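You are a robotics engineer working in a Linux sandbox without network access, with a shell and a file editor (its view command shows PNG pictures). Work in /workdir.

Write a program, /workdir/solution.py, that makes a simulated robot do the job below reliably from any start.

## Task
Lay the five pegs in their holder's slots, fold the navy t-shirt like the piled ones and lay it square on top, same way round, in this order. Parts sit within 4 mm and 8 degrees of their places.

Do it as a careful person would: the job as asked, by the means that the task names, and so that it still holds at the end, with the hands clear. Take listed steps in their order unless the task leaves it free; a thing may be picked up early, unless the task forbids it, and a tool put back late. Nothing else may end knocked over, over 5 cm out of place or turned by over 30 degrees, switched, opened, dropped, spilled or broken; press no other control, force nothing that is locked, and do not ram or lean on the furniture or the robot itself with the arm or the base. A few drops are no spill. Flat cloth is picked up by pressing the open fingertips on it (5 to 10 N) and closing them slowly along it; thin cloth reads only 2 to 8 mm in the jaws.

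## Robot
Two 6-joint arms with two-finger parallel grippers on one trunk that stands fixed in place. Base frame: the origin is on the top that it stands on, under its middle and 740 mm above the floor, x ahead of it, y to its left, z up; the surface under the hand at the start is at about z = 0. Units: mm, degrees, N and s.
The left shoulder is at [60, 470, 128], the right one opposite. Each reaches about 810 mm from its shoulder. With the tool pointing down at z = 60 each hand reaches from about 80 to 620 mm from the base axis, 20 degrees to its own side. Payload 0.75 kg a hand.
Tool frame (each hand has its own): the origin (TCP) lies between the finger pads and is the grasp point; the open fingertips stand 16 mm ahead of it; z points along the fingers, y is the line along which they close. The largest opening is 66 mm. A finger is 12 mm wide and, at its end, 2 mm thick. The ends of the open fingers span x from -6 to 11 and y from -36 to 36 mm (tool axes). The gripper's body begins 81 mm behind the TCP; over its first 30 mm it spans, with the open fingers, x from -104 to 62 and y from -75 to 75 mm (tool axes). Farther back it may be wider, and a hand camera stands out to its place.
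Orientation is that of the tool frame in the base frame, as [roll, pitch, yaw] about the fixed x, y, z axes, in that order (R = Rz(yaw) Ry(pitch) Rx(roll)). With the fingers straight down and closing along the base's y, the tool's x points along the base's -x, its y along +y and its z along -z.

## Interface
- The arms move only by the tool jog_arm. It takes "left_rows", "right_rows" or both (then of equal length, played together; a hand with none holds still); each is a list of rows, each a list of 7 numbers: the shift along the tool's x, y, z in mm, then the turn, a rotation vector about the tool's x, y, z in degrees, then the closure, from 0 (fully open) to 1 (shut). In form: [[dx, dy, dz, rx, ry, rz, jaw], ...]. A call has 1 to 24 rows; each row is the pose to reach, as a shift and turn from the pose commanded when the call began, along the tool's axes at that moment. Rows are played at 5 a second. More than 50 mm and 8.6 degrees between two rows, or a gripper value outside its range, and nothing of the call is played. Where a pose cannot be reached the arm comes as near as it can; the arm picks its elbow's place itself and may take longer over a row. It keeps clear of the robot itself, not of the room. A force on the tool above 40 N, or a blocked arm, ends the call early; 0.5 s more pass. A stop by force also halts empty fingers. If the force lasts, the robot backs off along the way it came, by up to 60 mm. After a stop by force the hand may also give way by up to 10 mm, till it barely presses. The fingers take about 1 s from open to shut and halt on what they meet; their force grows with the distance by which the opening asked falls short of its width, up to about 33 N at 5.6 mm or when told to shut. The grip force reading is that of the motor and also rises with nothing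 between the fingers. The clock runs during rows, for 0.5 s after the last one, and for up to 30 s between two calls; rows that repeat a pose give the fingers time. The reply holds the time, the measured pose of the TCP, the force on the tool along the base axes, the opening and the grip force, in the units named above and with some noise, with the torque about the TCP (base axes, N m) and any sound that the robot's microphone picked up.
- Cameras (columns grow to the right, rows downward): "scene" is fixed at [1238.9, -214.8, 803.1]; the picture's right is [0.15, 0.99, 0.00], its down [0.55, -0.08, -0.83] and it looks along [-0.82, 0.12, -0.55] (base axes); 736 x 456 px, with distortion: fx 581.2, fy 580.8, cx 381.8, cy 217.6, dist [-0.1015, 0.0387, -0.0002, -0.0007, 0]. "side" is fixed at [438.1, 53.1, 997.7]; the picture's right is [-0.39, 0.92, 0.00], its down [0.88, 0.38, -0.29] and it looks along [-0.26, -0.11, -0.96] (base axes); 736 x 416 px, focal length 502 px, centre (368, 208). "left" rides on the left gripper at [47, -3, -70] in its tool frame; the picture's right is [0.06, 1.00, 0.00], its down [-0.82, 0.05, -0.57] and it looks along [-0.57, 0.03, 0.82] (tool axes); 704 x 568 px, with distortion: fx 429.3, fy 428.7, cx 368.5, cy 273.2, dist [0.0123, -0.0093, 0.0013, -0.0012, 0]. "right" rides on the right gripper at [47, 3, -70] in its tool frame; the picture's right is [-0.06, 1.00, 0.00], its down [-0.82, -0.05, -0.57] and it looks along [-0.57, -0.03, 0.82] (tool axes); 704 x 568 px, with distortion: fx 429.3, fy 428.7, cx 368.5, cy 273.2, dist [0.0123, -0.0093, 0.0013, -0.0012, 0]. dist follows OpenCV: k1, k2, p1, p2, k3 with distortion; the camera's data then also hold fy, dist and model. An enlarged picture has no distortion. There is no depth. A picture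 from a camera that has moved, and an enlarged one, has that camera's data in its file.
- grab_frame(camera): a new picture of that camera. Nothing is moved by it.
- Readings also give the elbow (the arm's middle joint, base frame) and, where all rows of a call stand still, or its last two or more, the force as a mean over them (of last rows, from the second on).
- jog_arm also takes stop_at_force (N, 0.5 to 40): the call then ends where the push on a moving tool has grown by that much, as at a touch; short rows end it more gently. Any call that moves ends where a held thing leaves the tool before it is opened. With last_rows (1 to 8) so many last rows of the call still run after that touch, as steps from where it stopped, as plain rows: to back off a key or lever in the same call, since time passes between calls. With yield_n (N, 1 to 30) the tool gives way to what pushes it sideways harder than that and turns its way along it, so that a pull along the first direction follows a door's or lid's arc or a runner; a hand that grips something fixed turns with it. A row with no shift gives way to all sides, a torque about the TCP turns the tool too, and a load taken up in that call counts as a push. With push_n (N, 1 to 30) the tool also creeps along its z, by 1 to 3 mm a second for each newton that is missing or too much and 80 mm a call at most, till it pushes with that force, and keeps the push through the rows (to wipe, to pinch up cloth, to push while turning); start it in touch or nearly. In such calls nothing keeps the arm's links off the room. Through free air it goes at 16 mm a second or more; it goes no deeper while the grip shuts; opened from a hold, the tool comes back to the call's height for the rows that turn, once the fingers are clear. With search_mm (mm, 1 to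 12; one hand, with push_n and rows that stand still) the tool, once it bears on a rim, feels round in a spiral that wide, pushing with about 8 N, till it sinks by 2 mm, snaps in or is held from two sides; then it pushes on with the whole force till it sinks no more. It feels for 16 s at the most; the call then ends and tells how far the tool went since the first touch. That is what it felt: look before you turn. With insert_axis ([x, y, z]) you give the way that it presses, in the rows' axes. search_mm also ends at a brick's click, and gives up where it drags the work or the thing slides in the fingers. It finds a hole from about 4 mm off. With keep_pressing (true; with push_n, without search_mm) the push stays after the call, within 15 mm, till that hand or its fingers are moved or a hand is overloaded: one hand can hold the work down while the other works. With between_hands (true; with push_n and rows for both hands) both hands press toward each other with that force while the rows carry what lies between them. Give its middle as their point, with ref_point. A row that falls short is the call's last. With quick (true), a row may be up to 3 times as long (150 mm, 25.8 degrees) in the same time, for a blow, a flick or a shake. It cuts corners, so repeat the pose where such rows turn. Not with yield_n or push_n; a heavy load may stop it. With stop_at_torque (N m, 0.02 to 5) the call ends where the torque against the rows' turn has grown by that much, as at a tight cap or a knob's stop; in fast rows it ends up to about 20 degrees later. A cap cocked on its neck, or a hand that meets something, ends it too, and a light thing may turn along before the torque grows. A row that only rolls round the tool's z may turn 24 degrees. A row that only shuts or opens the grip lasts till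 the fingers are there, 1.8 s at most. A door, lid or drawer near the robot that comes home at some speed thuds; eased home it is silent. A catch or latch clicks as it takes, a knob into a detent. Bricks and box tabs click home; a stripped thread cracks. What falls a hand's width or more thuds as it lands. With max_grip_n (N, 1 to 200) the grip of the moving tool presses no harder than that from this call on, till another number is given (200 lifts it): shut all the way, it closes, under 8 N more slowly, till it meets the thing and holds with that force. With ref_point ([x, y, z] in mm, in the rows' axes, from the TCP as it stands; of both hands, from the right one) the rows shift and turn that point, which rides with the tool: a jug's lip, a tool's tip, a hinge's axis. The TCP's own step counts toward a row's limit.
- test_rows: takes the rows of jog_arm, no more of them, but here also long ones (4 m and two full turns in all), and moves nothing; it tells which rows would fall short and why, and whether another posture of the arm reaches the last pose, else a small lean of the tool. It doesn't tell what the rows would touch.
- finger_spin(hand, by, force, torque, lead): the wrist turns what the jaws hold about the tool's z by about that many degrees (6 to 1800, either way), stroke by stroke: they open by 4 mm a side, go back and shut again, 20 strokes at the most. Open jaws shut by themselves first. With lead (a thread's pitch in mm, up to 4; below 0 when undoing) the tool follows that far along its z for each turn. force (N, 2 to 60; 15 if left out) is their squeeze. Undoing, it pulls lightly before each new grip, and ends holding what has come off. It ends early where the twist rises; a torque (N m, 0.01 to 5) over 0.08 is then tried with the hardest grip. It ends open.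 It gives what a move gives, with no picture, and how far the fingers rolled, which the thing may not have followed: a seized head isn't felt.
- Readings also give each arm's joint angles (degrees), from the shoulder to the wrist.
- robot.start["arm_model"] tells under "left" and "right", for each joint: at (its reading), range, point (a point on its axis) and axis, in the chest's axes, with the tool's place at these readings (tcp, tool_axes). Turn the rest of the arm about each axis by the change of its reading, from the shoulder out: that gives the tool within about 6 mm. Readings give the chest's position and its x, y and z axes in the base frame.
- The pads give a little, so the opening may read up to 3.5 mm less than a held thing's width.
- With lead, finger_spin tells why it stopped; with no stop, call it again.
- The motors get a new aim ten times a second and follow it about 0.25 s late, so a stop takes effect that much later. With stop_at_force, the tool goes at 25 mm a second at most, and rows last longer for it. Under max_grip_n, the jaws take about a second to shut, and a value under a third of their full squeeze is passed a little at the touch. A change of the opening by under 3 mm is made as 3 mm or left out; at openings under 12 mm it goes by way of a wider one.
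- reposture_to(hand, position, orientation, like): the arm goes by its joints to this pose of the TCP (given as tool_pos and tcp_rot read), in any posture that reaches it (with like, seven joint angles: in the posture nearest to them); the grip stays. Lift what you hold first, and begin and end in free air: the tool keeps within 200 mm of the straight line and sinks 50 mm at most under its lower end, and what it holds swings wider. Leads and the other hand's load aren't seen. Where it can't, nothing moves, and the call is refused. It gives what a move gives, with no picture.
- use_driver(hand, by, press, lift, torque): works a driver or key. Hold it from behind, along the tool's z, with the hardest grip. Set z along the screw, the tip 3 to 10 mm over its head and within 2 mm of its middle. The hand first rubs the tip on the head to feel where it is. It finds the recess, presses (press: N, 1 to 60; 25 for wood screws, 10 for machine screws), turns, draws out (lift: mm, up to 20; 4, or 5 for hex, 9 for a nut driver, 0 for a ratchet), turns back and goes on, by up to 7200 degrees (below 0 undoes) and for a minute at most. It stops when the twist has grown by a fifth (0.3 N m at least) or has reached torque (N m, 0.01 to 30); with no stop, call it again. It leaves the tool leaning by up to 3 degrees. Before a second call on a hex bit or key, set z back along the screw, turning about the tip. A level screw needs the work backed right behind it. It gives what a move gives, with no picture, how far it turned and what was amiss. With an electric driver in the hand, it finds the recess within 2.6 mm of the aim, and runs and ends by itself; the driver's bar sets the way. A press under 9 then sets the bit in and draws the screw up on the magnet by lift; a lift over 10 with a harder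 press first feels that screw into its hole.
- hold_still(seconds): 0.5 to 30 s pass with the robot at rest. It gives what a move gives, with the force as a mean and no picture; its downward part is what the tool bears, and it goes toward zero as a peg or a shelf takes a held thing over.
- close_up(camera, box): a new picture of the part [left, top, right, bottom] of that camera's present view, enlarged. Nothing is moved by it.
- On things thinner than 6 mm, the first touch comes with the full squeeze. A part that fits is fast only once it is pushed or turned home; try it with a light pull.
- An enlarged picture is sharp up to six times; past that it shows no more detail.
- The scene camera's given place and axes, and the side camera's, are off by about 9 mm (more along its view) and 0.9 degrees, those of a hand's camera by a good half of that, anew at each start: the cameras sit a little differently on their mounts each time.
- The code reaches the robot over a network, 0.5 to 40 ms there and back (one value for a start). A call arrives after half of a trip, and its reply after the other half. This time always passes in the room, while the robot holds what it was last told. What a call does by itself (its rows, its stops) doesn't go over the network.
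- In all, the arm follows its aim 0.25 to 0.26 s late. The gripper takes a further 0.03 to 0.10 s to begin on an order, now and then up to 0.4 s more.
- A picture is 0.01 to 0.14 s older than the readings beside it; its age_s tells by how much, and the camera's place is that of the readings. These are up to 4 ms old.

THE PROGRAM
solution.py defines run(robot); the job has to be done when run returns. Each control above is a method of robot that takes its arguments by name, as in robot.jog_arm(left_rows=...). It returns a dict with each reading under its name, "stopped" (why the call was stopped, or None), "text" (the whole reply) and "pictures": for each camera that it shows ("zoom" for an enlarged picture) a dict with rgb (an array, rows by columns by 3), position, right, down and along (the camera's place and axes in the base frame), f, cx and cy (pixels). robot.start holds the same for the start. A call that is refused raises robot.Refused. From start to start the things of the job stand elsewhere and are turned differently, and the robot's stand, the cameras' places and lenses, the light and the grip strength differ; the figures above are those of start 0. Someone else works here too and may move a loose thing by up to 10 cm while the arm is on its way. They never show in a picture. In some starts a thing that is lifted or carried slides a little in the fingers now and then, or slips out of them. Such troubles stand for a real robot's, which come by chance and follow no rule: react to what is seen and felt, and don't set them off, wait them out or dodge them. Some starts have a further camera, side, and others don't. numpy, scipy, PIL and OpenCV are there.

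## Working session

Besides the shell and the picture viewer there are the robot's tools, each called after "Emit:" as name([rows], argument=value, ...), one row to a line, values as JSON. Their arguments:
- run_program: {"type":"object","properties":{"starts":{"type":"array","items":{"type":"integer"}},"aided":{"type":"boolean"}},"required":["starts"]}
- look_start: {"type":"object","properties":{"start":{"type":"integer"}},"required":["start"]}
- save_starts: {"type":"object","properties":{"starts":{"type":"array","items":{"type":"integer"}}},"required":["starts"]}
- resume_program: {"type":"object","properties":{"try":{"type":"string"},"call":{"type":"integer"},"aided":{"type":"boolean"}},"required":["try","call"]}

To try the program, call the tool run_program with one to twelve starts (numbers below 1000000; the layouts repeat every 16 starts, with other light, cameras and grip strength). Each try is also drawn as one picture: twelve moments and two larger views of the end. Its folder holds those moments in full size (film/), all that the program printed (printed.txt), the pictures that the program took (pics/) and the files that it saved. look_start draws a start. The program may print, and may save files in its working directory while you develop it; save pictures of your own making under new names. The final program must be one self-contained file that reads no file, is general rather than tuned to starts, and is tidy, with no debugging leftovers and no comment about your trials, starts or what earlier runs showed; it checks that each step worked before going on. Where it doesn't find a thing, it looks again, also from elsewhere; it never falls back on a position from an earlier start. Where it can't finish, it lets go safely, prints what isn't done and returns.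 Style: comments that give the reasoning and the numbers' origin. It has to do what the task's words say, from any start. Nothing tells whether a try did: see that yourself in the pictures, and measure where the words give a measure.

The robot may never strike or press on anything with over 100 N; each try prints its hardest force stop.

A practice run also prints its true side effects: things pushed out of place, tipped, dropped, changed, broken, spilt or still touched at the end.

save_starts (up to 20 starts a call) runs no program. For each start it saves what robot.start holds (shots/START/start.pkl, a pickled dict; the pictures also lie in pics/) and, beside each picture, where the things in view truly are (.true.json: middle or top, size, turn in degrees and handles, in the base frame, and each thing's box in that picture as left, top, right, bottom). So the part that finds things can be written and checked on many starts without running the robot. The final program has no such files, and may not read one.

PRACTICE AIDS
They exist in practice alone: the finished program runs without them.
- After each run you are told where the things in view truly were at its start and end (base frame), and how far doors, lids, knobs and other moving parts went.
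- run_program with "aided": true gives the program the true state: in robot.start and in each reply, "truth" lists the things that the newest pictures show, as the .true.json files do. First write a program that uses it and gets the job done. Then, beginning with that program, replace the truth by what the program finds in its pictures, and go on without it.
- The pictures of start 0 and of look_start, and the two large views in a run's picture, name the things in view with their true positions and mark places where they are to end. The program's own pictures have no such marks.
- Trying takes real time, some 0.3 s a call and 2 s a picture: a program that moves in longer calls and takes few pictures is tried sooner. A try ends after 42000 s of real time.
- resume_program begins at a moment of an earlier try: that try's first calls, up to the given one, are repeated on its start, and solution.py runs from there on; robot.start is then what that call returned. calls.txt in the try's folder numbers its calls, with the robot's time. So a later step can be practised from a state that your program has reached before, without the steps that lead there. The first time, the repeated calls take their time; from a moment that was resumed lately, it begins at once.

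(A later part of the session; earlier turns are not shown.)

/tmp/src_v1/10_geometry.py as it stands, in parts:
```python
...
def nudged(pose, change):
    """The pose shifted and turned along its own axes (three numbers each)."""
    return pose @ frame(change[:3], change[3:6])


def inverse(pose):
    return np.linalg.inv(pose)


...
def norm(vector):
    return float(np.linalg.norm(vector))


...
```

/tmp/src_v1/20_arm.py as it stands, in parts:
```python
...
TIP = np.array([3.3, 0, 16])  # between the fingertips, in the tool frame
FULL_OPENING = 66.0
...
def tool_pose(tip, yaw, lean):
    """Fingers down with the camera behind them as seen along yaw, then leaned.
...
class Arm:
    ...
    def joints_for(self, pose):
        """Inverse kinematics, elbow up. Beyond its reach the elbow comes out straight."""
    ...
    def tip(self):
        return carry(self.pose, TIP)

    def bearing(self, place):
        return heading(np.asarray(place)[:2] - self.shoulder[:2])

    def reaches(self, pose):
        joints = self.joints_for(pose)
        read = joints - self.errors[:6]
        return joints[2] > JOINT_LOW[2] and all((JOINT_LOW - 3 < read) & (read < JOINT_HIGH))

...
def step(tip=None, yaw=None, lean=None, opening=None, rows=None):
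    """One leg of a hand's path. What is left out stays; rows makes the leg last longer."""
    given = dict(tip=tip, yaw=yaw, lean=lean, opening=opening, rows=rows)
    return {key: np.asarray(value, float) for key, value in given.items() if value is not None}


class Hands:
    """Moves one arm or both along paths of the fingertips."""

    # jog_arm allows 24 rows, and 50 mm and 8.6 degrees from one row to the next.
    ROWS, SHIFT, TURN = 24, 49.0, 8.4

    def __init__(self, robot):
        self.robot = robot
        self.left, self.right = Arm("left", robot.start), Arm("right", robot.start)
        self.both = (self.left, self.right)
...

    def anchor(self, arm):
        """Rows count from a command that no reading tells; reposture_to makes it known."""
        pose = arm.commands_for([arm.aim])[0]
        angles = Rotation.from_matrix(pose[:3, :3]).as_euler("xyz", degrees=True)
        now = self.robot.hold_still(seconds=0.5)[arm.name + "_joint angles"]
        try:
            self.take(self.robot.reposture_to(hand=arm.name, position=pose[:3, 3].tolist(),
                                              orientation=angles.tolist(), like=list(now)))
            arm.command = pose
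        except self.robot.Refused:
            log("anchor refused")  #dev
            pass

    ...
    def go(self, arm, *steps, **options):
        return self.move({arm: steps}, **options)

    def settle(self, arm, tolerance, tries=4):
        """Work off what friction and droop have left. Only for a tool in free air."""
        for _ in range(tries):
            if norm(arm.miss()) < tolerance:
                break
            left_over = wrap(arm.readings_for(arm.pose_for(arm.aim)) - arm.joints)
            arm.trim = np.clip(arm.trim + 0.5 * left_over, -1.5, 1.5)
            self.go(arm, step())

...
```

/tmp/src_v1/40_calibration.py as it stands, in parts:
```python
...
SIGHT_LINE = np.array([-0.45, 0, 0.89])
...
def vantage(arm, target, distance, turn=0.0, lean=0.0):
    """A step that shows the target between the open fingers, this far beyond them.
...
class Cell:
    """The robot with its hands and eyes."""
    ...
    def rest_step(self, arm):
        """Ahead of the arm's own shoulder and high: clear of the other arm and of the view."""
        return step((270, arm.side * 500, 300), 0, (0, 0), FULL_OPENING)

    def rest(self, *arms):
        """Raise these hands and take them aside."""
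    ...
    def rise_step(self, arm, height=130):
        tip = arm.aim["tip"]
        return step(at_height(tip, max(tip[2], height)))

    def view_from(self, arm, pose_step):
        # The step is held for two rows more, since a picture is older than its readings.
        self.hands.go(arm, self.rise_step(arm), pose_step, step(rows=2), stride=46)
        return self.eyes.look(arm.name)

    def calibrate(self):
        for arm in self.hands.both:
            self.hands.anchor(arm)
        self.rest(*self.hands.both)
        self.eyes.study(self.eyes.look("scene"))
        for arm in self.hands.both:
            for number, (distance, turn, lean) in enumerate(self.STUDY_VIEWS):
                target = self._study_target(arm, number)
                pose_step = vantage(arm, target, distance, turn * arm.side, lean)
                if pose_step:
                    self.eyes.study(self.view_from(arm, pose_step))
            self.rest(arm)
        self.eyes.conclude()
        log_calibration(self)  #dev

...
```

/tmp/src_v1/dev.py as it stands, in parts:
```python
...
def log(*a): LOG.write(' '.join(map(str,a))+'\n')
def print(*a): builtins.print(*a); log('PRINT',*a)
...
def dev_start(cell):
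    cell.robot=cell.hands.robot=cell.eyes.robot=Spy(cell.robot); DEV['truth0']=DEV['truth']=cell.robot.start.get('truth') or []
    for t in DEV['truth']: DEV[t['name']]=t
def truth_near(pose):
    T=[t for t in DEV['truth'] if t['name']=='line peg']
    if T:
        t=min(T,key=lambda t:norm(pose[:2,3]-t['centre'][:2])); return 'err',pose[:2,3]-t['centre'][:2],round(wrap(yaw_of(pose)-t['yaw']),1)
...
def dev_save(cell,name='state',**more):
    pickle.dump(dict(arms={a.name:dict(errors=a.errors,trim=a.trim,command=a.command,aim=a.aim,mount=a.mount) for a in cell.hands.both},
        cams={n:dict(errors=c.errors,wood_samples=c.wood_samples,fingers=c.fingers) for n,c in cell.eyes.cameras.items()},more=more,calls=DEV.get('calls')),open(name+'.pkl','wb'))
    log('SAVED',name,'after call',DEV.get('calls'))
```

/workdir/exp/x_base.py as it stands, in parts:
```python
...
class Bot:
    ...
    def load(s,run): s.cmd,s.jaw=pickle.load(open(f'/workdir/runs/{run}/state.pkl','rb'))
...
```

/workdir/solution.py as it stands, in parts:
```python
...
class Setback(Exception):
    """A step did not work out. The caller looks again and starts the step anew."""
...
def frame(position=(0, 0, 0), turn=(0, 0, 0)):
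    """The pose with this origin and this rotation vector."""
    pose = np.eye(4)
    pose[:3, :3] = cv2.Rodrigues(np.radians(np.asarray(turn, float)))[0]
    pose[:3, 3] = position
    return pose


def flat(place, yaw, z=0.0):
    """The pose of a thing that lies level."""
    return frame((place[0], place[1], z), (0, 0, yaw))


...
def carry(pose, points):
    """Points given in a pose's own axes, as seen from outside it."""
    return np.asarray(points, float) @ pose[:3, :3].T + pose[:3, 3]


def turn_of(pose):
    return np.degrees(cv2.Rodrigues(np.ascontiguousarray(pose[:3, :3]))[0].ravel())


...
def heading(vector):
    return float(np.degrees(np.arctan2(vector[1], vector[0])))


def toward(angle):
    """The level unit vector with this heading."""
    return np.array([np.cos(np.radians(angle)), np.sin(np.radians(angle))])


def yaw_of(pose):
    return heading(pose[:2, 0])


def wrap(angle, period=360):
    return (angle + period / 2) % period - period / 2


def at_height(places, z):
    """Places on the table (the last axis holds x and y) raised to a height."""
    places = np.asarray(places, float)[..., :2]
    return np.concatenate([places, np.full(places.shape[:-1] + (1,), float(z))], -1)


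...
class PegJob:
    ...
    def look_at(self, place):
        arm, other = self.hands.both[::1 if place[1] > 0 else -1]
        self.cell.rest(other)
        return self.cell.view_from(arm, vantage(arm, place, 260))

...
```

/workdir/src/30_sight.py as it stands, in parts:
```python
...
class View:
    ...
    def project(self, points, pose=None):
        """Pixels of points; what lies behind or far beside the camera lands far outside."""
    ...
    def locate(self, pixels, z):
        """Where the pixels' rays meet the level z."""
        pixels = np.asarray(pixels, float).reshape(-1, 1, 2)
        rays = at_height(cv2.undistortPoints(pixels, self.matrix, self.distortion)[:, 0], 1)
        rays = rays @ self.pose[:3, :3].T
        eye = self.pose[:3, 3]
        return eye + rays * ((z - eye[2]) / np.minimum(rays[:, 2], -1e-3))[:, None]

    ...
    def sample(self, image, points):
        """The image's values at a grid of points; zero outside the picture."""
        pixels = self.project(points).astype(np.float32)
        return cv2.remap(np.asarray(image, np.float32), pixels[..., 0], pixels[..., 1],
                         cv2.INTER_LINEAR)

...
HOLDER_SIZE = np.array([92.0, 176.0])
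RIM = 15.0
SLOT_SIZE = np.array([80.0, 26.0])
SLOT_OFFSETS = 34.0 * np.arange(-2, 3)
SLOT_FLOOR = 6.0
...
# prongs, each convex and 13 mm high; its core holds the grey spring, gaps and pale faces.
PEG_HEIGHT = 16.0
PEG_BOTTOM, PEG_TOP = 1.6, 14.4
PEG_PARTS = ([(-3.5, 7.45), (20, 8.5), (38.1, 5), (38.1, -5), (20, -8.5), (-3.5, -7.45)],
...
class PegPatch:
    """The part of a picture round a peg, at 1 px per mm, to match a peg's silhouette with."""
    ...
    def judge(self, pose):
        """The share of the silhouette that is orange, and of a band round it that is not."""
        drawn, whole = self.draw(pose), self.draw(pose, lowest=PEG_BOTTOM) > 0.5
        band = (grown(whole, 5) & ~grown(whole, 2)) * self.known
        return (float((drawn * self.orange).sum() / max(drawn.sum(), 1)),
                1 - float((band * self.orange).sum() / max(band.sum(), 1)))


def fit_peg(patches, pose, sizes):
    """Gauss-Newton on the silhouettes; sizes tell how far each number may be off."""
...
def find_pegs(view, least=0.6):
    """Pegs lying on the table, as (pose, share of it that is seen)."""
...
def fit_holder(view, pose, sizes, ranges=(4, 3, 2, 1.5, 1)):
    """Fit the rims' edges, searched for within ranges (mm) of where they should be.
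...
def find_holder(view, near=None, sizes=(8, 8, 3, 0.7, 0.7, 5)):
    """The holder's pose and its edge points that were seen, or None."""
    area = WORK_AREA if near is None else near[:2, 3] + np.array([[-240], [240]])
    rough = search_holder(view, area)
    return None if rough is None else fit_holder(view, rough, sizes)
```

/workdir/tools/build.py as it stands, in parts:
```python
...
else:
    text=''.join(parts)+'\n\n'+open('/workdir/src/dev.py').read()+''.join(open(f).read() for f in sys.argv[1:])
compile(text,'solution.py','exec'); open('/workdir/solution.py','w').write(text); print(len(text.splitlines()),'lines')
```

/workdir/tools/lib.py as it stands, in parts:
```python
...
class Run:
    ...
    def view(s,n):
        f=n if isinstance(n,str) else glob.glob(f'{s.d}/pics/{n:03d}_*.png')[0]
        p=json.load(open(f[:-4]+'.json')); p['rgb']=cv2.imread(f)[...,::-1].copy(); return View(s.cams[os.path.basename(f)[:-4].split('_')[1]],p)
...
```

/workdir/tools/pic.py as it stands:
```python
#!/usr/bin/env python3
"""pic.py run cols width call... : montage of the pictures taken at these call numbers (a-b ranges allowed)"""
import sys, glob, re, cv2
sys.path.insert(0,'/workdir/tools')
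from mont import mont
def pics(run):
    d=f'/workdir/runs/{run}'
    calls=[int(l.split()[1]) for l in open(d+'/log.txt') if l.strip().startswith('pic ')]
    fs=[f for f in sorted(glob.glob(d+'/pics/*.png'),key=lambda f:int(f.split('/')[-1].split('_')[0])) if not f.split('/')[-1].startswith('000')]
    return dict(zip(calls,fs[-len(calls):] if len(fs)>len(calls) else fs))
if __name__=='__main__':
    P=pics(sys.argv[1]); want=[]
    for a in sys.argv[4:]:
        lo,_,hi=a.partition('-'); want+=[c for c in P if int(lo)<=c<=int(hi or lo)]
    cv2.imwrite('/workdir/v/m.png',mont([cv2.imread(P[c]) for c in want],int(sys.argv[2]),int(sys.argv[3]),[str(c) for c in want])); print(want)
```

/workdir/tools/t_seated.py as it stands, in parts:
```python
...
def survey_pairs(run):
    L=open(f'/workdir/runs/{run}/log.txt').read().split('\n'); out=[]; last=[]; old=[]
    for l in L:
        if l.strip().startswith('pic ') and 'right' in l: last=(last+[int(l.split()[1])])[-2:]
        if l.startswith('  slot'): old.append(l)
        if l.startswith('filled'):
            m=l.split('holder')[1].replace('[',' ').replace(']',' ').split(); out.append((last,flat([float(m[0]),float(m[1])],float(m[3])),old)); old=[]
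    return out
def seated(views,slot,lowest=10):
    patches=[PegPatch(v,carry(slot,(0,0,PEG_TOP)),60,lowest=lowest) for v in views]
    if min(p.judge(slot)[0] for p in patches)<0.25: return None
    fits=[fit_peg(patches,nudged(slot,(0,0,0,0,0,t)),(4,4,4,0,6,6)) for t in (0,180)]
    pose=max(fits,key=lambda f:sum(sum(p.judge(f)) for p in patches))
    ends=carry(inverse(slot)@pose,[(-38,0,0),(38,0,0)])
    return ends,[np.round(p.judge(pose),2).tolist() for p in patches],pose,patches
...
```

View /workdir/v/a.png

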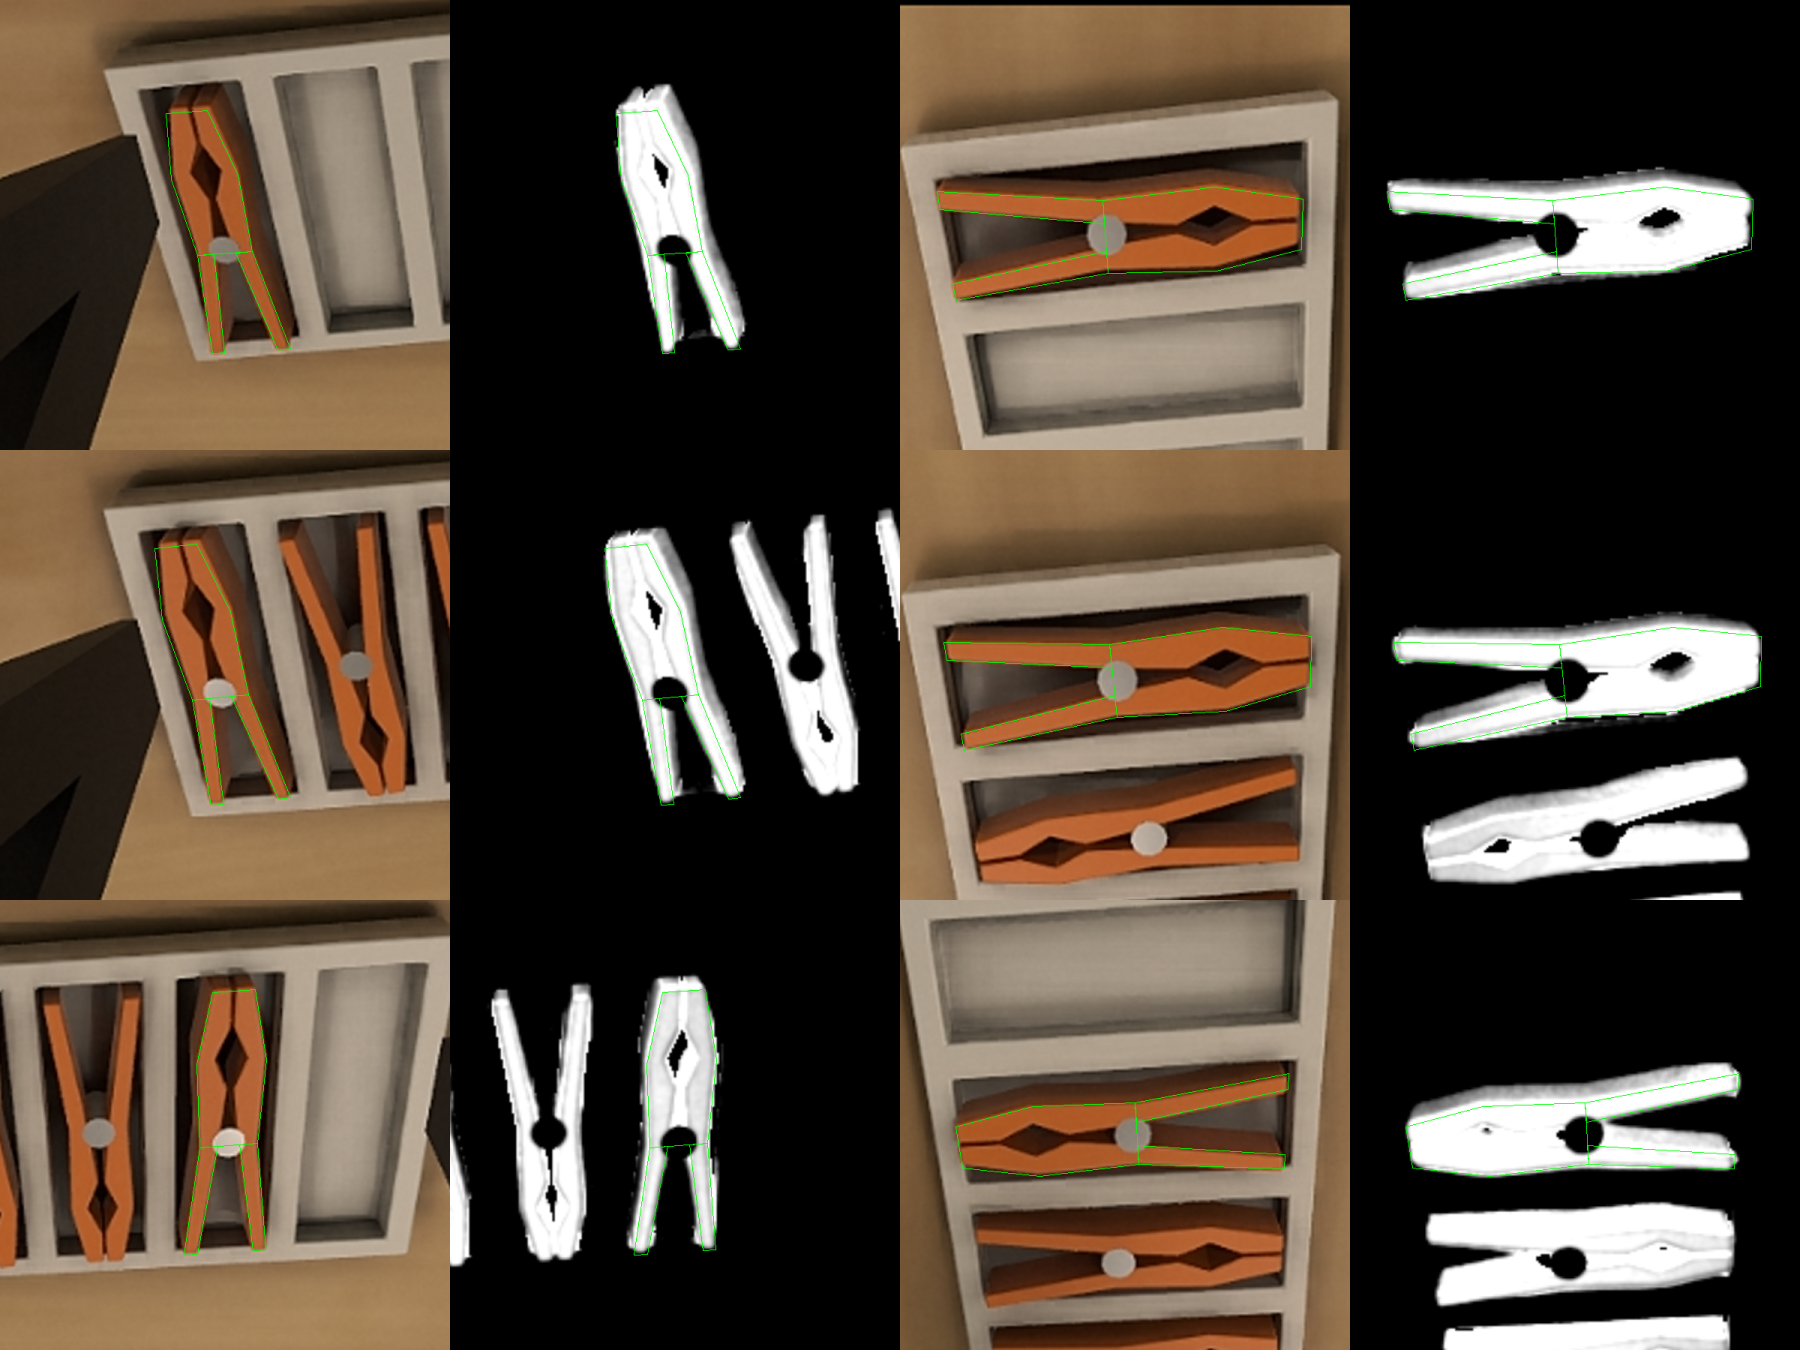

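```bash
cd /workdir && cat > /tmp/t.py <<'EOF'
src=open('/workdir/tools/t_seated.py').read().split("if __name__")[0]; exec(src)
data=[]
for run in ('011_start0','011_start6','011_start14','011_start7','010_start0'):
    R=Run(run); P=pics(run)
    for calls,holder,old in survey_pairs(run)[:9]:
        if not old: continue
        views=[R.view(P[c]) for c in calls]; ok=True
        for v in views:
            f=find_holder(v,holder)
            if not f or norm(f[0][:2,3]-holder[:2,3])>6: ok=False; break
            s=f[0]; s=nudged(s,(0,0,0,0,0,180*(s[:2,0]@holder[:2,0]<0))); v.pose=holder@inverse(s)@v.pose
        if not ok: continue
        for n in range(5):
            out=[]
            for low in (10,7,4):
                r=seated(views,nudged(holder,(0,SLOT_OFFSETS[n],SLOT_FLOOR,0,0,0)),low)
                if r: out.append(f"{r[0][0,2]:5.1f},{r[0][1,2]:5.1f} s{min(j[0] for j in r[1]):.2f}")
            if out and r and abs(r[0][:,2]).max()<12: print(run[4:],calls[0],n,' | '.join(out))
EOF
python3 /tmp/t.py
```

```text
start0 69 0   1.5,  5.2 s0.87 |   1.5,  5.1 s0.86 |   1.6,  5.5 s0.84
start0 96 0  -0.3, -0.4 s0.88 |  -0.3, -0.1 s0.86 |  -0.3, -0.3 s0.83
start0 96 1   1.2,  0.8 s0.84 |   1.2,  0.4 s0.82 |   1.8,  0.4 s0.80
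start0 115 0   1.2,  3.7 s0.88 |   1.4,  3.9 s0.86 |   1.3,  4.6 s0.84
start0 115 1   1.3, -0.0 s0.85 |   1.4,  0.1 s0.83 |   1.4,  0.3 s0.81
start0 115 2   1.5,  0.1 s0.84 |   1.5, -0.1 s0.83 |   1.4, -0.1 s0.81
start0 179 0  -0.7, -0.8 s0.88 |  -0.7, -0.7 s0.86 |  -0.7, -0.8 s0.84
start0 179 1   1.0,  0.4 s0.86 |   0.9,  0.2 s0.84 |   1.2,  0.2 s0.81
start0 179 2   1.9,  0.3 s0.83 |   2.0,  0.1 s0.82 |   2.0, -0.0 s0.81
start0 179 3   1.0,  2.6 s0.79 |   1.2,  3.1 s0.78 |   1.3,  3.8 s0.76
start0 204 0  -0.9, -1.2 s0.88 |  -0.9, -1.0 s0.86 |  -0.9, -1.0 s0.83
start0 204 1   0.9,  0.6 s0.86 |   0.9,  0.5 s0.84 |   0.9,  0.5 s0.82
start0 204 2   1.9,  0.6 s0.83 |   2.0,  0.4 s0.82 |   1.9,  0.1 s0.81
start0 204 3   1.1,  2.8 s0.80 |   1.1,  3.3 s0.78 |   1.3,  3.9 s0.77
start0 264 0  -0.6, -1.1 s0.86 |  -0.6, -0.5 s0.85 |  -0.4, -0.8 s0.83
start0 264 1   0.8,  0.8 s0.86 |   1.1,  0.6 s0.84 |   1.1,  0.7 s0.82
start0 264 2   1.8,  0.9 s0.84 |   1.9,  0.7 s0.83 |   2.0,  0.3 s0.82
start0 264 3   1.4,  3.2 s0.83 |   1.2,  3.7 s0.82 |   1.2,  4.3 s0.81
start0 328 0   1.2,  4.3 s0.86 |   1.1,  5.1 s0.85 |   1.0,  5.8 s0.83
start0 328 1   2.1, -0.4 s0.86 |   2.0, -0.4 s0.84 |   2.4, -0.3 s0.82
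start0 328 2   1.5, -0.2 s0.85 |   1.6, -0.3 s0.84 |   1.6, -0.5 s0.83
start0 328 3  -1.2,  2.0 s0.85 |  -1.4,  2.1 s0.84 |  -1.1,  2.0 s0.82
start0 328 4  -1.2, -0.2 s0.79 |  -1.2,  0.5 s0.80 |  -0.9,  0.6 s0.79
start6 108 0   7.4,  3.1 s0.63 |   7.2,  2.6 s0.62 |   6.4,  2.8 s0.60
start6 177 0   8.2,  0.1 s0.65 |   7.6,  0.4 s0.64 |   7.4, -0.2 s0.62
start6 228 0  -2.2, -1.7 s0.79 |  -2.6, -1.0 s0.78 |  -2.6, -1.4 s0.74
start6 261 0  -1.0,  0.5 s0.72 |  -1.3,  0.5 s0.71 |  -1.9,  0.3 s0.69
start6 261 1  11.5,  2.6 s0.73 |   9.7,  3.0 s0.71 |  11.2,  1.0 s0.70
start6 418 4   1.8, 10.1 s0.87 |   2.1, 10.1 s0.86 |   2.4, 10.3 s0.83
start14 57 0   1.4, -0.3 s0.82 |   1.6, -0.1 s0.79 |   2.2,  0.4 s0.75
start14 119 0  -1.4, -1.6 s0.84 |  -1.8, -2.1 s0.81 |  -0.9, -2.8 s0.78
start14 119 1  -2.4,  0.4 s0.79 |  -2.4,  0.2 s0.77 |  -2.1,  0.2 s0.74
start14 129 0  -1.0, -1.6 s0.85 |  -1.5, -1.9 s0.82 |  -1.1, -2.8 s0.79
start14 129 1  -1.8,  0.4 s0.79 |  -1.8,  0.1 s0.77 |  -1.4,  0.0 s0.75
start7 98 1   1.5,  3.8 s0.80 |   1.4,  4.2 s0.79 |   1.7,  4.5 s0.78
start0 62 0   0.4,  8.5 s0.78 |   0.3,  8.6 s0.78 |   0.3,  8.8 s0.78
start0 83 0  -0.9, -0.7 s0.71 |  -1.7, -0.8 s0.68 |  -3.7, -0.3 s0.66
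start0 118 0  -1.6, -0.7 s0.57 |  -2.0, -1.1 s0.59 |  -2.4, -2.0 s0.62
start0 118 1   8.3,  0.1 s0.50 |   7.8, -0.2 s0.51 |   7.7, -0.6 s0.52
start0 118 2   8.5, -0.3 s0.83 |   8.5, -0.4 s0.80 |   8.5, -0.5 s0.77
start0 142 1   9.2, -0.3 s0.56 |   8.8, -0.3 s0.60 |   8.0, -0.2 s0.63
start0 142 2  10.2,  0.2 s0.46 |  10.5, -0.0 s0.47 |  10.5, -0.0 s0.48
start0 142 3   1.1,  6.1 s0.79 |   1.1,  6.2 s0.78 |   1.3,  6.5 s0.77
start0 145 0  -0.2,  1.2 s0.88 |  -1.2,  0.3 s0.86 |  -2.3,  0.4 s0.84
start0 145 1   6.0, -2.1 s0.87 |   5.9, -2.3 s0.86 |   5.4, -2.5 s0.85
start0 145 2   9.2, -3.2 s0.86 |   9.8, -2.3 s0.85 |   9.9, -1.5 s0.84
start0 145 3  -1.8,  1.9 s0.80 |  -2.7,  1.8 s0.80 |  -3.9,  2.0 s0.79
start0 176 0  -0.2,  0.2 s0.87 |  -1.4,  0.9 s0.86 |  -2.7,  1.3 s0.84
start0 176 1   5.4, -1.9 s0.87 |   5.6, -1.7 s0.86 |   4.9, -2.5 s0.84
start0 176 2   9.8, -2.3 s0.85 |   9.5, -2.2 s0.84 |   9.6, -1.9 s0.83
start0 176 3  -2.0,  1.3 s0.79 |  -3.0,  1.4 s0.79 |  -4.3,  1.8 s0.77
```

```bash
cd /workdir && cat > src/50_pegs.py <<'EOF'
# ---------------------------------------------------------------------- pegs

class PegJob:
    """Lays the pegs in the slots with the right hand; the left hands on what only it reaches.

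    A slot leaves a peg 1.6 mm on each side and 1.9 mm at each end, and no room for fingers.
    """

    GRIP_HEIGHT = 7.5  # the fingertips take only the peg's upper half
    GRIP_OFFSET = 6.0  # toward the camera, which then sees both ends of the peg
    TILT = 12.0  # with the prongs 7 mm down in a slot the fingertips are still above its rim
    SIDE_LOOKS = ((200, -100), (480, -100), (480, -400), (250, -300), (250, 150), (480, 150),
                  (300, 380))

    def __init__(self, cell):
        self.cell, self.hands, self.eyes = cell, cell.hands, cell.eyes
        self.right = cell.right
        self.holder = self.eyes.holder()
        self.filled = [False] * len(SLOT_OFFSETS)
        self.loose = []
        self.scene = None
        self.tried = []  # where pegs have been reached for, so that others go first next time

    def run(self):
        """True once a look shows a peg down in each slot."""
        setbacks = 0
        for _ in range(25):
            try:
                self.survey()
                if all(self.filled):
                    return True
                self.move_one()
                setbacks = 0
            except Setback as setback:
                print("Pegs:", setback)
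                self.cell.let_go()
                setbacks += 1
                if setbacks > 4:
                    break
        return False

    # ---- looking

    def slot(self, number, turn=0):
        return nudged(self.holder, (0, SLOT_OFFSETS[number], SLOT_FLOOR, 0, 0, turn))

    def over_holder(self, place, margin=0.0):
        local = carry(inverse(self.holder), at_height(place, 0))[:2]
        return bool(np.all(np.abs(local) < HOLDER_SIZE / 2 + margin))

    def survey(self):
        """Find the holder, the slots that are filled and the pegs that are still loose."""
        places = itertools.cycle(self.SIDE_LOOKS)
        for attempt in range(10):
            views = None if self.holder is None else self.inspect_slots()
            if views:
                break
            if attempt % 3 == 0:
                self.cell.rest(*self.hands.both)
                found = find_holder(self.eyes.look("scene"), sizes=(8, 8, 8, 1.5, 1.5, 5))
            else:
                found = find_holder(self.cell.look_at(next(places), 260))
            self.holder = found and flat(found[0][:2, 3], yaw_of(found[0]))
        else:
            raise Setback("the holder is not to be seen")
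        if all(self.filled):
            return
        self.loose = []
        self.scene = self.eyes.look("scene")
        for view in views + [self.scene]:
            self.note_pegs(view)
        for place in self.SIDE_LOOKS:
            if self.loose:
                return
            self.note_pegs(self.cell.look_at(place, 260), least=0.3)
        if not self.loose:
            raise Setback("no loose peg is to be seen")

    def inspect_slots(self):
        """View the holder from two sides, or from all four if a peg seems to sit high.

        Each view is placed by the holder itself. Returns none if that has gone.
        """
        self.cell.rest(self.cell.left)
        views = []
        yaws = sorted((yaw_of(self.holder) + turn for turn in range(0, 360, 90)),
                      key=lambda yaw: abs(wrap(yaw - self.right.aim["yaw"])))
        for yaw in yaws:
            centre = self.holder[:2, 3]
            pose_step = vantage(self.right, centre, 170, wrap(yaw - self.right.bearing(centre)))
            if not pose_step:
                continue
            view = self.cell.view_from(self.right, pose_step)
            seen = self.sight_holder(view)
            if seen is None:
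                continue
            if not views or norm(seen[:2, 3] - centre) > 6:
                views, self.holder = [], flat(seen[:2, 3], yaw_of(seen))
            view.pose = self.holder @ inverse(seen) @ view.pose
            views.append(view)
            if len(views) > 1:
                heights = [self.height_in_slot(views, number) for number in range(len(self.filled))]
                # An end on the rim is 7.4 mm up; seated, a peg rocks by 1.6 mm on its spring.
                self.filled = [height is not None and height < 4.2 for height in heights]
                log("filled", self.filled, self.holder[:3, 3], round(yaw_of(self.holder), 1), truth_slots())  #dev
                if self.filled.count(False) == heights.count(None):
                    break
        return views if len(views) > 1 else None

    def sight_holder(self, view):
        """The holder's pose in a view, turned so that its slots keep their numbers."""
        sizes = (4, 4, 3, 0.5, 0.5, 2)
        found = fit_holder(view, self.holder, sizes) or find_holder(view, self.holder)
        if not found:
            return None
        return nudged(found[0], (0, 0, 0, 0, 0, 180 * (found[0][:2, 0] @ self.holder[:2, 0] < 0)))

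    def height_in_slot(self, views, number):
        """How far the higher end of the slot's peg is off the floor; None without a peg."""
        slot = self.slot(number)
        patches = [PegPatch(view, carry(slot, (0, 0, PEG_TOP)), 60, lowest=10) for view in views]
        patches = [patch for patch in patches if patch.judge(slot)[0] > 0.25]
        if len(patches) < 2:
            return None
        pose = max((fit_peg(patches, self.slot(number, turn), (4, 4, 4, 0, 6, 6))
                    for turn in (0, 180)),
                   key=lambda pose: sum(sum(patch.judge(pose)) for patch in patches))
        ends = carry(inverse(slot) @ pose, [(-38, 0, 0), (38, 0, 0)])
        seen = np.mean([patch.judge(pose)[0] for patch in patches])
        log("  slot", number, round(seen, 2), ends[0], ends[1])  #dev
        inside = np.all(np.abs(ends[:, :2]) < [(42.5, 4), (42.5, 9)])
        return np.abs(ends[:, 2]).max() if seen > 0.55 and inside else np.inf

    def pegs_in(self, view, least):
        """The pegs in a view, but for those that are seated."""
        taken = [self.slot(number)[:2, 3] for number in np.flatnonzero(self.filled)]
        for pose, _ in find_pegs(view, least):
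            if self.over_holder(pose[:2, 3], 15):
                # It lies between the holder's floor and its rim, not on the table.
                height = (SLOT_FLOOR + RIM) / 2
                place = view.locate(view.project(carry(pose, (0, 0, 10))), height + 10)[0]
                if self.over_holder(place):
                    if view is self.scene:
                        continue  # too slanting a view to tell a seated peg from another
                    pose = flat(place, yaw_of(pose), height)
            if all(norm(pose[:2, 3] - place) > 14 for place in taken):
                yield pose

    def note_pegs(self, view, least=0.5):
        for pose in self.pegs_in(view, least):
            if all(norm(pose[:2, 3] - other[:2, 3]) > 14 for other in self.loose):
                self.loose.append(pose)

    def peg_in_hand(self, view, expected):
        """The peg's pose in the tool frame, or None if the picture does not make it plain."""
        if not 12 < view.camera.arm.width < 24:
            raise Setback("the fingers hold no peg")
        pose = view.tool @ expected
        patch = PegPatch(view, carry(pose, (0, 0, 10)), pale=True)
        for _ in range(3):
            pose = fit_peg([patch], pose, (8, 1, 3, 0.5, 5, 2))
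        seen, clear = patch.judge(pose)
        change = inverse(view.tool @ expected) @ pose  #dev
        log("  in hand", round(seen, 2), round(clear, 2), change[:3, 3], turn_of(change))  #dev
        return inverse(view.tool) @ pose if seen > 0.72 and clear > 0.88 else None

    # ---- choosing

    def best_grip(self, arm, peg):
        """The cheapest way to take the peg across its waist, as (cost, yaw, pitch, roll).

        A lean along the peg does no harm; one across it rolls the peg in the fingers.
        """
        place = peg[:2, 3]
        grips = sorted((abs(pitch + 1) + 3 * abs(roll) + abs(wrap(yaw - arm.bearing(place))) / 40,
                        yaw, pitch, roll)
                       for yaw in (yaw_of(peg), yaw_of(peg) + 180)
                       for pitch in range(-35, 36, 5) for roll in range(-15, 16, 5))
        for cost, yaw, pitch, roll in grips:
            lean = pitch * toward(yaw) + roll * toward(yaw + 90)
            grip_place = place - self.GRIP_OFFSET * toward(yaw)
            if all(arm.reaches(tool_pose(at_height(grip_place, z), yaw, lean)) for z in (3, 40)):
                return cost, yaw, pitch, roll
        return None

    def move_one(self):
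        def trouble(peg):
            tries = sum(norm(peg[:2, 3] - place) < 20 for place in self.tried)
            return tries - self.over_holder(peg[:2, 3]), norm(peg[:2, 3] - self.holder[:2, 3])
        peg = min(self.loose, key=trouble)
        self.tried.append(peg[:2, 3])
        grips = {arm: self.best_grip(arm, peg) for arm in self.hands.both}
        costs = {arm: grip[0] + (22 if arm is self.cell.left else 0)
                 for arm, grip in grips.items() if grip}
        if not costs:
            raise Setback("a peg is out of reach")
        arm = min(costs, key=costs.get)
        log("peg", peg[:3, 3], round(yaw_of(peg)), arm.name, grips[arm])  #dev
        self.cell.rest(self.hands.other(arm))
        expected = self.pick(arm, peg)
        held = self.peg_in_hand(self.eyes.look(arm.name), expected)
        # A peg that is badly held, or by the left hand, is laid down and taken anew.
        if held is None or arm is not self.right or not self.seat(held):
            self.lay_aside(arm, expected if held is None else held, peg)

    def slot_path(self, held, number, turn):
        """The tool's poses to look at the slot, hover over it, dip into it and slide home.

        The prongs go in first, 6 mm clear of the slot's end, and then slide up to that end;
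        from there the nose cannot miss.
        """
        def tool(gap, height):
            prongs = frame((gap - SLOT_SIZE[0] / 2, 0, RIM - SLOT_FLOOR + height),
                           (0, -self.TILT, 0))
            return (self.slot(number, turn) @ prongs @ frame((PEG_LENGTH / 2, 0, -PEG_BOTTOM))
                    @ inverse(held))
        hover = tool(6, 5)
        look = hover.copy()
        look[:3, 3] += (carry(self.slot(number), (0, 0, RIM - SLOT_FLOOR))
                        - carry(hover, TIP + 60 * SIGHT_LINE))
        return look, hover, tool(6, -5.5), tool(0, -5.5)

    def choose_slot(self, held):
        """An empty slot and the way round that the hand reaches with least roll of the wrist."""
        choices = []
        for number, turn in itertools.product(range(len(self.filled)), (0, 180)):
            tools = self.slot_path(held, number, turn)
            roll = abs(self.right.joints_for(tools[-1])[5])
            if not self.filled[number] and roll < 155 and all(map(self.right.reaches, tools)):
                choices.append((roll // 30, number, turn))
        return min(choices)[1:] if choices else None

    def near_cloth(self, places, radius):
        ring = radius * np.array([(0, 0)] + [toward(angle) for angle in range(0, 360, 30)])
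        grid = at_height(np.asarray(places)[:, None, :2] + ring, 10)
        return self.scene.sample(self.scene.navy, grid).max(1) > 0.5

    # ---- handling

    def pick(self, arm, peg):
        """Take the peg; returns the pose that it should now have in the tool frame."""
        self.hands.go(arm, self.cell.rise_step(arm))
        for _ in range(3):
            grip = self.best_grip(arm, peg)
            if not grip:
                raise Setback("a peg is out of reach")
            _, yaw, pitch, roll = grip
            lean = pitch * toward(yaw) + roll * toward(yaw + 90)
            # The hand stands off along its line of sight, which keeps the peg in view.
            sight = tool_pose((0, 0, 0), yaw, lean)[:3, :3] @ SIGHT_LINE
            back = peg[:3, 3] - 70 * sight
            high = at_height(back, 130 if norm(back[:2] - arm.tip[:2]) > 60 else back[2])
            self.hands.go(arm, step(high, yaw, lean, FULL_OPENING), step(back), step(rows=1))
            seen = self.sight_peg(arm, peg)
            stayed = (norm(seen[:2, 3] - peg[:2, 3]) < 20
                      and abs(wrap(yaw_of(seen) - yaw_of(peg), 180)) < 15)
            peg = seen
            if stayed:
                break
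        yaw += wrap(yaw_of(peg) - yaw, 180)
        lean = pitch * toward(yaw) + roll * toward(yaw + 90)
        height = RIM + 2.5 if self.over_holder(peg[:2, 3], 12) else self.GRIP_HEIGHT
        grip_point = at_height(peg[:2, 3] - self.GRIP_OFFSET * toward(yaw), height)
        # 32 mm leaves 7 mm on each side, and keeps off what lies next to the peg.
        self.hands.go(arm, step(grip_point + (0, 0, 18), yaw, lean, 32), stride=25)
        self.hands.settle(arm, 2.0)
        self.hands.go(arm, step(grip_point, rows=2))
        self.hands.settle(arm, 2.2, tries=2)
        self.hands.go(arm, step(opening=0))
        expected = inverse(tool_pose(arm.tip, yaw, pitch * toward(yaw))) @ peg
        expected[1, 3] = 0
        self.hands.go(arm, step(grip_point + (0, 0, 40)), stride=20)
        return expected

    def sight_peg(self, arm, peg):
        pegs = list(self.pegs_in(self.eyes.look(arm.name), least=0.3))
        if not pegs:
            raise Setback("a peg is no longer where it was")
        seen = min(pegs, key=lambda pose: norm(pose[:2, 3] - peg[:2, 3]))
        log("  sighted", seen[:3, 3], round(yaw_of(seen), 1), truth_near(seen))  #dev
        return seen

    def travel(self, arm, tool):
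        """Carry the peg low, so that it cannot fall far; 115 mm clears the heaped shirt."""
        end = step_to(tool)
        line = np.linspace(arm.aim["tip"][:2], end["tip"][:2], 30)
        line = line[np.linalg.norm(line - line[0], axis=1) > 40]
        height = 115 if len(line) and self.near_cloth(line, 30).any() else 58
        over = dict(end, tip=at_height(end["tip"], max(height, end["tip"][2])))
        self.hands.go(arm, step(at_height(arm.aim["tip"], height)), over, end, step(rows=1),
                      stride=30)

    def lay_aside(self, arm, held, peg):
        """Lay the peg on a clear spot from which the right hand takes it upright."""
        spots = np.array(list(itertools.product(range(170, 460, 30), range(-340, 61, 30))), float)
        spots = spots[~self.near_cloth(spots, 35) & ~self.near_cloth(spots, 70)]
        others = [other[:2, 3] for other in self.loose if other is not peg]
        spots = [spot for spot in spots if not self.over_holder(spot, 55)
                 and 220 < norm(spot - self.right.shoulder[:2]) < 560]
        spots.sort(key=lambda spot: norm(spot - peg[:2, 3])
                   + sum(20 * max(0, 85 - norm(spot - other)) for other in others))
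        yaw = yaw_of(arm.pose @ held)
        for spot, turn in itertools.product(spots, sorted(range(-180, 180, 30), key=abs)):
            above, down = (flat(spot, yaw + turn, z) @ inverse(held) for z in (20, 2))
            if arm.reaches(above) and arm.reaches(down):
                break
        else:
            raise Setback("there is no clear spot for a peg")
        log("  aside", spot)  #dev
        self.travel(arm, above)
        if arm.width < 12:
            raise Setback("a peg slipped out of the fingers")
        self.hands.settle(arm, 3)
        self.hands.go(arm, step_to(down), step(rows=2), stride=10)
        self.hands.go(arm, step(opening=34))
        self.hands.go(arm, self.cell.rise_step(arm, 60))

    def seat(self, held):
        """Put the held peg in a slot. False if it is still in the fingers."""
        arm = self.right
        for _ in range(4):
            choice = self.choose_slot(held)
            if not choice:
                return False
            # One camera sees both peg and holder, so its own errors drop out.
            self.travel(arm, self.slot_path(held, *choice)[0])
            view = self.eyes.look(arm.name)
            seen = self.peg_in_hand(view, held)
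            held = held if seen is None else seen
            holder = self.sight_holder(view)
            if holder is None:
                log("  holder not seen")  #dev
                return False
            moved = norm(holder[:2, 3] - self.holder[:2, 3]) > 12
            log("  holder", (inverse(self.holder) @ holder)[:3, 3], turn_of(inverse(self.holder) @ holder))  #dev
            self.holder = flat(holder[:2, 3], yaw_of(holder), holder[2, 3])
            if not moved and self.dip(*self.slot_path(held, *choice)[1:]):
                return True
        return False

    def dip(self, hover, inside, home):
        """Lower the prongs into the slot and let go. False if they land on its rim."""
        arm = self.right
        for _ in range(2):
            self.hands.go(arm, step_to(hover), stride=12)
            self.hands.settle(arm, 0.7, tries=5, axes=hover[:3, 1])
            self.hands.go(arm, step_to(inside), stride=4)
            log("  dip", arm.miss() @ hover[:3, :3], arm.miss()[2].round(1))  #dev
            if arm.miss()[2] > 3.3:
                continue
            self.hands.go(arm, step_to(home), stride=4)
            held_width = arm.width
            self.hands.go(arm, step(opening=held_width + 9))
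            # Fingers that cannot open are wedged in the slot, and would lift the holder.
            if arm.width > held_width + 5:
                self.hands.go(arm, self.cell.rise_step(arm, 55), stride=15)
                return True
            log("  wedged")  #dev
            self.hands.go(arm, step(opening=0))
            break
        self.hands.go(arm, step_to(hover), stride=12)
        return False


EOF
python3 - <<'EOF'
s=open('/workdir/src/20_arm.py').read()
s=s.replace('''    def settle(self, arm, tolerance, tries=4):
        """Work off what friction and droop have left. Only for a tool in free air."""
        for _ in range(tries):
            if norm(arm.miss()) < tolerance:
                break
''','''    def settle(self, arm, tolerance, tries=4, axes=None):
        """Work off what friction and droop have left. Only for a tool in free air.

        With axes the tolerance holds along them, and three times as much otherwise.
        """
        for _ in range(tries):
            miss = arm.miss()
            if max(norm(miss) / 3, norm(miss if axes is None else axes @ miss)) < tolerance:
                break
''')
s=s.replace('''class Hands:
''','''def step_to(tool):
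    """The step that gives the tool this pose."""
    tilt = np.degrees(np.arccos(np.clip(-tool[2, 2], -1, 1)))
    lean = tilt * toward(heading(tool[:2, 2]))
    upright = frame(turn=(-lean[1], lean[0], 0)) @ tool
    return step(carry(tool, TIP), yaw_of(upright) + 180, lean)


class Hands:
''')
s=s.replace('''    def anchor(self, arm):''','''    def other(self, arm):
        return self.right if arm is self.left else self.left

    def anchor(self, arm):''')
open('/workdir/src/20_arm.py','w').write(s)
s=open('/workdir/src/30_sight.py').read()
s=s.replace("PEG_HEIGHT = 16.0\n","PEG_LENGTH, PEG_HEIGHT = 76.2, 16.0\n")
open('/workdir/src/30_sight.py','w').write(s)
s=open('/workdir/src/40_calibration.py').read()
s=s.replace('''    def calibrate(self):''','''    def look_at(self, place, distance):
        """A view of a place on the table by the hand on whose side it is."""
        arm = self.left if place[1] > 0 else self.right
        self.rest(self.hands.other(arm))
        return self.view_from(arm, vantage(arm, place, distance) or self.rest_step(arm))

    def let_go(self):
        """Lower what a hand still holds, open the fingers and rise."""
        for arm in self.hands.both:
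            if arm.aim["opening"] < 5 and arm.width > 0.8:
                self.hands.go(arm, step(at_height(arm.aim["tip"], 25)), stop_at_force=15)
            if arm.aim["opening"] < 30:
                self.hands.go(arm, step(opening=30))
            self.hands.go(arm, self.rise_step(arm))

    def calibrate(self):''')
open('/workdir/src/40_calibration.py','w').write(s)
s=open('/workdir/src/dev.py').read()
s+='''
def truth_slots():
    H=DEV.get('peg holder')
    if not H: return ''
    h=flat(H['centre'],H['yaw'])
    return 'TRUE '+' '.join('%d,%d,z%d,t%d'%(*carry(inverse(h),t['centre']),t['tilt']) for t in DEV['truth'] if t['name']=='line peg' and np.all(np.abs(carry(inverse(h),t['centre'])[:2])<(55,95)))
def dev_load(cell,path):
    st=pickle.load(open(path,'rb'))
    for a in cell.hands.both:
        d=st['arms'][a.name]; a.errors[:]=d['errors']; a.trim=d['trim']; a.command=d['command']; a.aim=d['aim']; a.mount=d['mount']
    for n,c in cell.eyes.cameras.items():
        d=st['cams'][n]; c.errors[:]=d['errors']; c.wood_samples=d['wood_samples']; c.fingers=d['fingers']
    DEV['calls']=st['calls']
    return st['more']
'''
open('/workdir/src/dev.py','w').write(s)
EOF
cat > src/90_run.py <<'EOF'
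def run(robot):
    cell = Cell(robot)
    dev_start(cell)  #dev
    cell.calibrate()
    pegs = PegJob(cell)
    done = pegs.run()
    cell.rest(*cell.hands.both)
    print("done", done)
    dev_save(cell, holder=pegs.holder)  #dev
EOF
python3 tools/build.py && python3 -m pyflakes solution.py 2>/dev/null | head
```

```text
1399 lines
```

Emit:
run_program(starts=[0,1,6,7], aided=true)

```text
start 0: the program ran to its end; ended at 282 s after 178 calls; force stops 0; side effects: none; picture: runs/012_start0/film.png
truly, at the start (base frame, mm): peg holder middle [325.0, -342.0, 8.0], turned -177.0 degrees; line peg middle [430.0, 59.0, 8.0], turned 112.0 degrees; line peg middle [368.0, -62.0, 8.0], turned 111.0 degrees; line peg middle [438.0, -167.0, 8.0], turned -122.0 degrees; line peg middle [212.0, 54.0, 8.0], turned -133.0 degrees; line peg middle [240.0, -16.0, 8.0], turned 10.0 degrees; navy t-shirt middle [371.0, 252.0, 26.0], its own corners (two of the hem, then the upper outer ends) [[427.0, 272.0, 6.0], [398.0, 227.0, 2.0], [363.0, 286.0, 1.0], [363.0, 106.0, 7.0]], the middle of its top edge [329.0, 216.0, 2.0], 20% lying open
truly, at the end (base frame, mm): peg holder middle [322.0, -343.0, 8.0], turned -178.0 degrees; line peg middle [319.0, -274.0, 14.0], turned 1.0 degrees; line peg middle [322.0, -377.0, 14.0], turned 2.0 degrees; line peg middle [324.0, -408.0, 14.0], turned 179.0 degrees; line peg middle [322.0, -309.0, 14.0], turned -178.0 degrees; line peg middle [321.0, -344.0, 14.0], turned 2.0 degrees; navy t-shirt middle [371.0, 252.0, 26.0], its own corners (two of the hem, then the upper outer ends) [[427.0, 272.0, 6.0], [398.0, 227.0, 2.0], [363.0, 286.0, 1.0], [363.0, 106.0, 7.0]], the middle of its top edge [329.0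, 216.0, 2.0], 20% lying open; piled t-shirt middle [412.0, 508.0, 31.0], turned 94.0 degrees; piled t-shirt middle [399.0, 513.0, 10.0], turned 91.0 degrees
done True

start 1: the program ran to its end; ended at 311 s after 203 calls; force stops 0; side effects: none; picture: runs/012_start1/film.png
truly, at the start (base frame, mm): peg holder middle [268.0, -224.0, 8.0], turned 96.0 degrees; line peg middle [431.0, 0.0, 8.0], turned -111.0 degrees; line peg middle [474.0, 152.0, 8.0], turned 52.0 degrees; line peg middle [394.0, -98.0, 8.0], turned 116.0 degrees; line peg middle [315.0, -74.0, 8.0], turned 49.0 degrees; line peg middle [301.0, 66.0, 8.0], turned -68.0 degrees; navy t-shirt middle [316.0, 247.0, 26.0], its own corners (two of the hem, then the upper outer ends) [[371.0, 268.0, 6.0], [344.0, 222.0, 2.0], [307.0, 281.0, 1.0], [312.0, 101.0, 7.0]], the middle of its top edge [274.0, 210.0, 2.0], 20% lying open
truly, at the end (base frame, mm): peg holder middle [270.0, -226.0, 8.0], turned 97.0 degrees; line peg middle [336.0, -218.0, 14.0], turned -83.0 degrees; line peg middle [270.0, -227.0, 14.0], turned 97.0 degrees; line peg middle [202.0, -235.0, 14.0], turned 96.0 degrees; line peg middle [235.0, -231.0, 14.0], turned 97.0 degrees; line peg middle [303.0, -221.0, 14.0], turned -83.0 degrees; navy t-shirt middle [316.0, 247.0, 26.0], its own corners (two of the hem, then the upper outer ends) [[371.0, 268.0, 6.0], [344.0, 222.0, 2.0], [307.0, 281.0, 1.0], [312.0, 101.0, 7.0]], the middle of its top edge [274.0, 210.0, 2.0], 20% lying open; piled t-shirt middle [389.0, 606.0, 31.0], turned 87.0 degrees; piled t-shirt middle [380.0, 617.0, 10.0], turned 84.0 degrees
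Pegs: the fingers hold no peg
done True

start 6: the program ran to its end; ended at 297 s after 183 calls; force stops 0; side effects: none; picture: runs/012_start6/film.png
truly, at the start (base frame, mm): peg holder middle [275.0, -200.0, 8.0], turned -81.0 degrees; line peg middle [514.0, -169.0, 8.0], turned -54.0 degrees; line peg middle [507.0, -84.0, 8.0], turned 7.0 degrees; line peg middle [409.0, 28.0, 8.0], turned 178.0 degrees; line peg middle [177.0, -65.0, 8.0], turned 168.0 degrees; line peg middle [306.0, 43.0, 8.0], turned -86.0 degrees; navy t-shirt middle [375.0, 271.0, 26.0], its own corners (two of the hem, then the upper outer ends) [[434.0, 280.0, 6.0], [396.0, 241.0, 2.0], [373.0, 306.0, 1.0], [340.0, 129.0, 7.0]], the middle of its top edge [326.0, 244.0, 2.0], 20% lying open
truly, at the end (base frame, mm): peg holder middle [275.0, -202.0, 8.0], turned -81.0 degrees; line peg middle [240.0, -208.0, 14.0], turned 98.0 degrees; line peg middle [274.0, -202.0, 14.0], turned 99.0 degrees; line peg middle [308.0, -197.0, 14.0], turned 99.0 degrees; line peg middle [205.0, -213.0, 14.0], turned -85.0 degrees; line peg middle [342.0, -191.0, 14.0], turned -82.0 degrees; navy t-shirt middle [375.0, 271.0, 26.0], its own corners (two of the hem, then the upper outer ends) [[434.0, 280.0, 6.0], [396.0, 241.0, 2.0], [373.0, 306.0, 1.0], [340.0, 129.0, 7.0]], the middle of its top edge [326.0, 244.0, 2.0], 20% lying open; piled t-shirt middle [371.0, 622.0, 31.0], turned 104.0 degrees; piled t-shirt middle [358.0, 620.0, 10.0], turned 101.0 degrees
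Pegs: the fingers hold no peg
done True

start 7: the program ran to its end; ended at 295 s after 174 calls; force stops 0; side effects: none; picture: runs/012_start7/film.png
truly, at the start (base frame, mm): peg holder middle [289.0, -337.0, 8.0], turned 85.0 degrees; line peg middle [304.0, -9.0, 8.0], turned 173.0 degrees; line peg middle [426.0, -42.0, 8.0], turned 137.0 degrees; line peg middle [165.0, -25.0, 8.0], turned -169.0 degrees; line peg middle [497.0, 52.0, 8.0], turned 84.0 degrees; line peg middle [389.0, -223.0, 8.0], turned -65.0 degrees; navy t-shirt middle [309.0, 256.0, 26.0], its own corners (two of the hem, then the upper outer ends) [[366.0, 273.0, 6.0], [335.0, 230.0, 2.0], [303.0, 291.0, 1.0], [295.0, 111.0, 7.0]], the middle of its top edge [265.0, 222.0, 2.0], 20% lying open
truly, at the end (base frame, mm): peg holder middle [290.0, -336.0, 8.0], turned 85.0 degrees; line peg middle [289.0, -336.0, 14.0], turned -95.0 degrees; line peg middle [323.0, -341.0, 14.0], turned 85.0 degrees; line peg middle [256.0, -334.0, 14.0], turned -94.0 degrees; line peg middle [222.0, -331.0, 14.0], turned 86.0 degrees; line peg middle [359.0, -341.0, 14.0], turned -95.0 degrees; navy t-shirt middle [309.0, 256.0, 26.0], its own corners (two of the hem, then the upper outer ends) [[366.0, 273.0, 6.0], [335.0, 230.0, 2.0], [303.0, 291.0, 1.0], [295.0, 111.0, 7.0]], the middle of its top edge [265.0, 222.0, 2.0], 20% lying open; piled t-shirt middle [378.0, 543.0, 31.0], turned 77.0 degrees; piled t-shirt middle [370.0, 557.0, 10.0], turned 74.0 degrees
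done True
```

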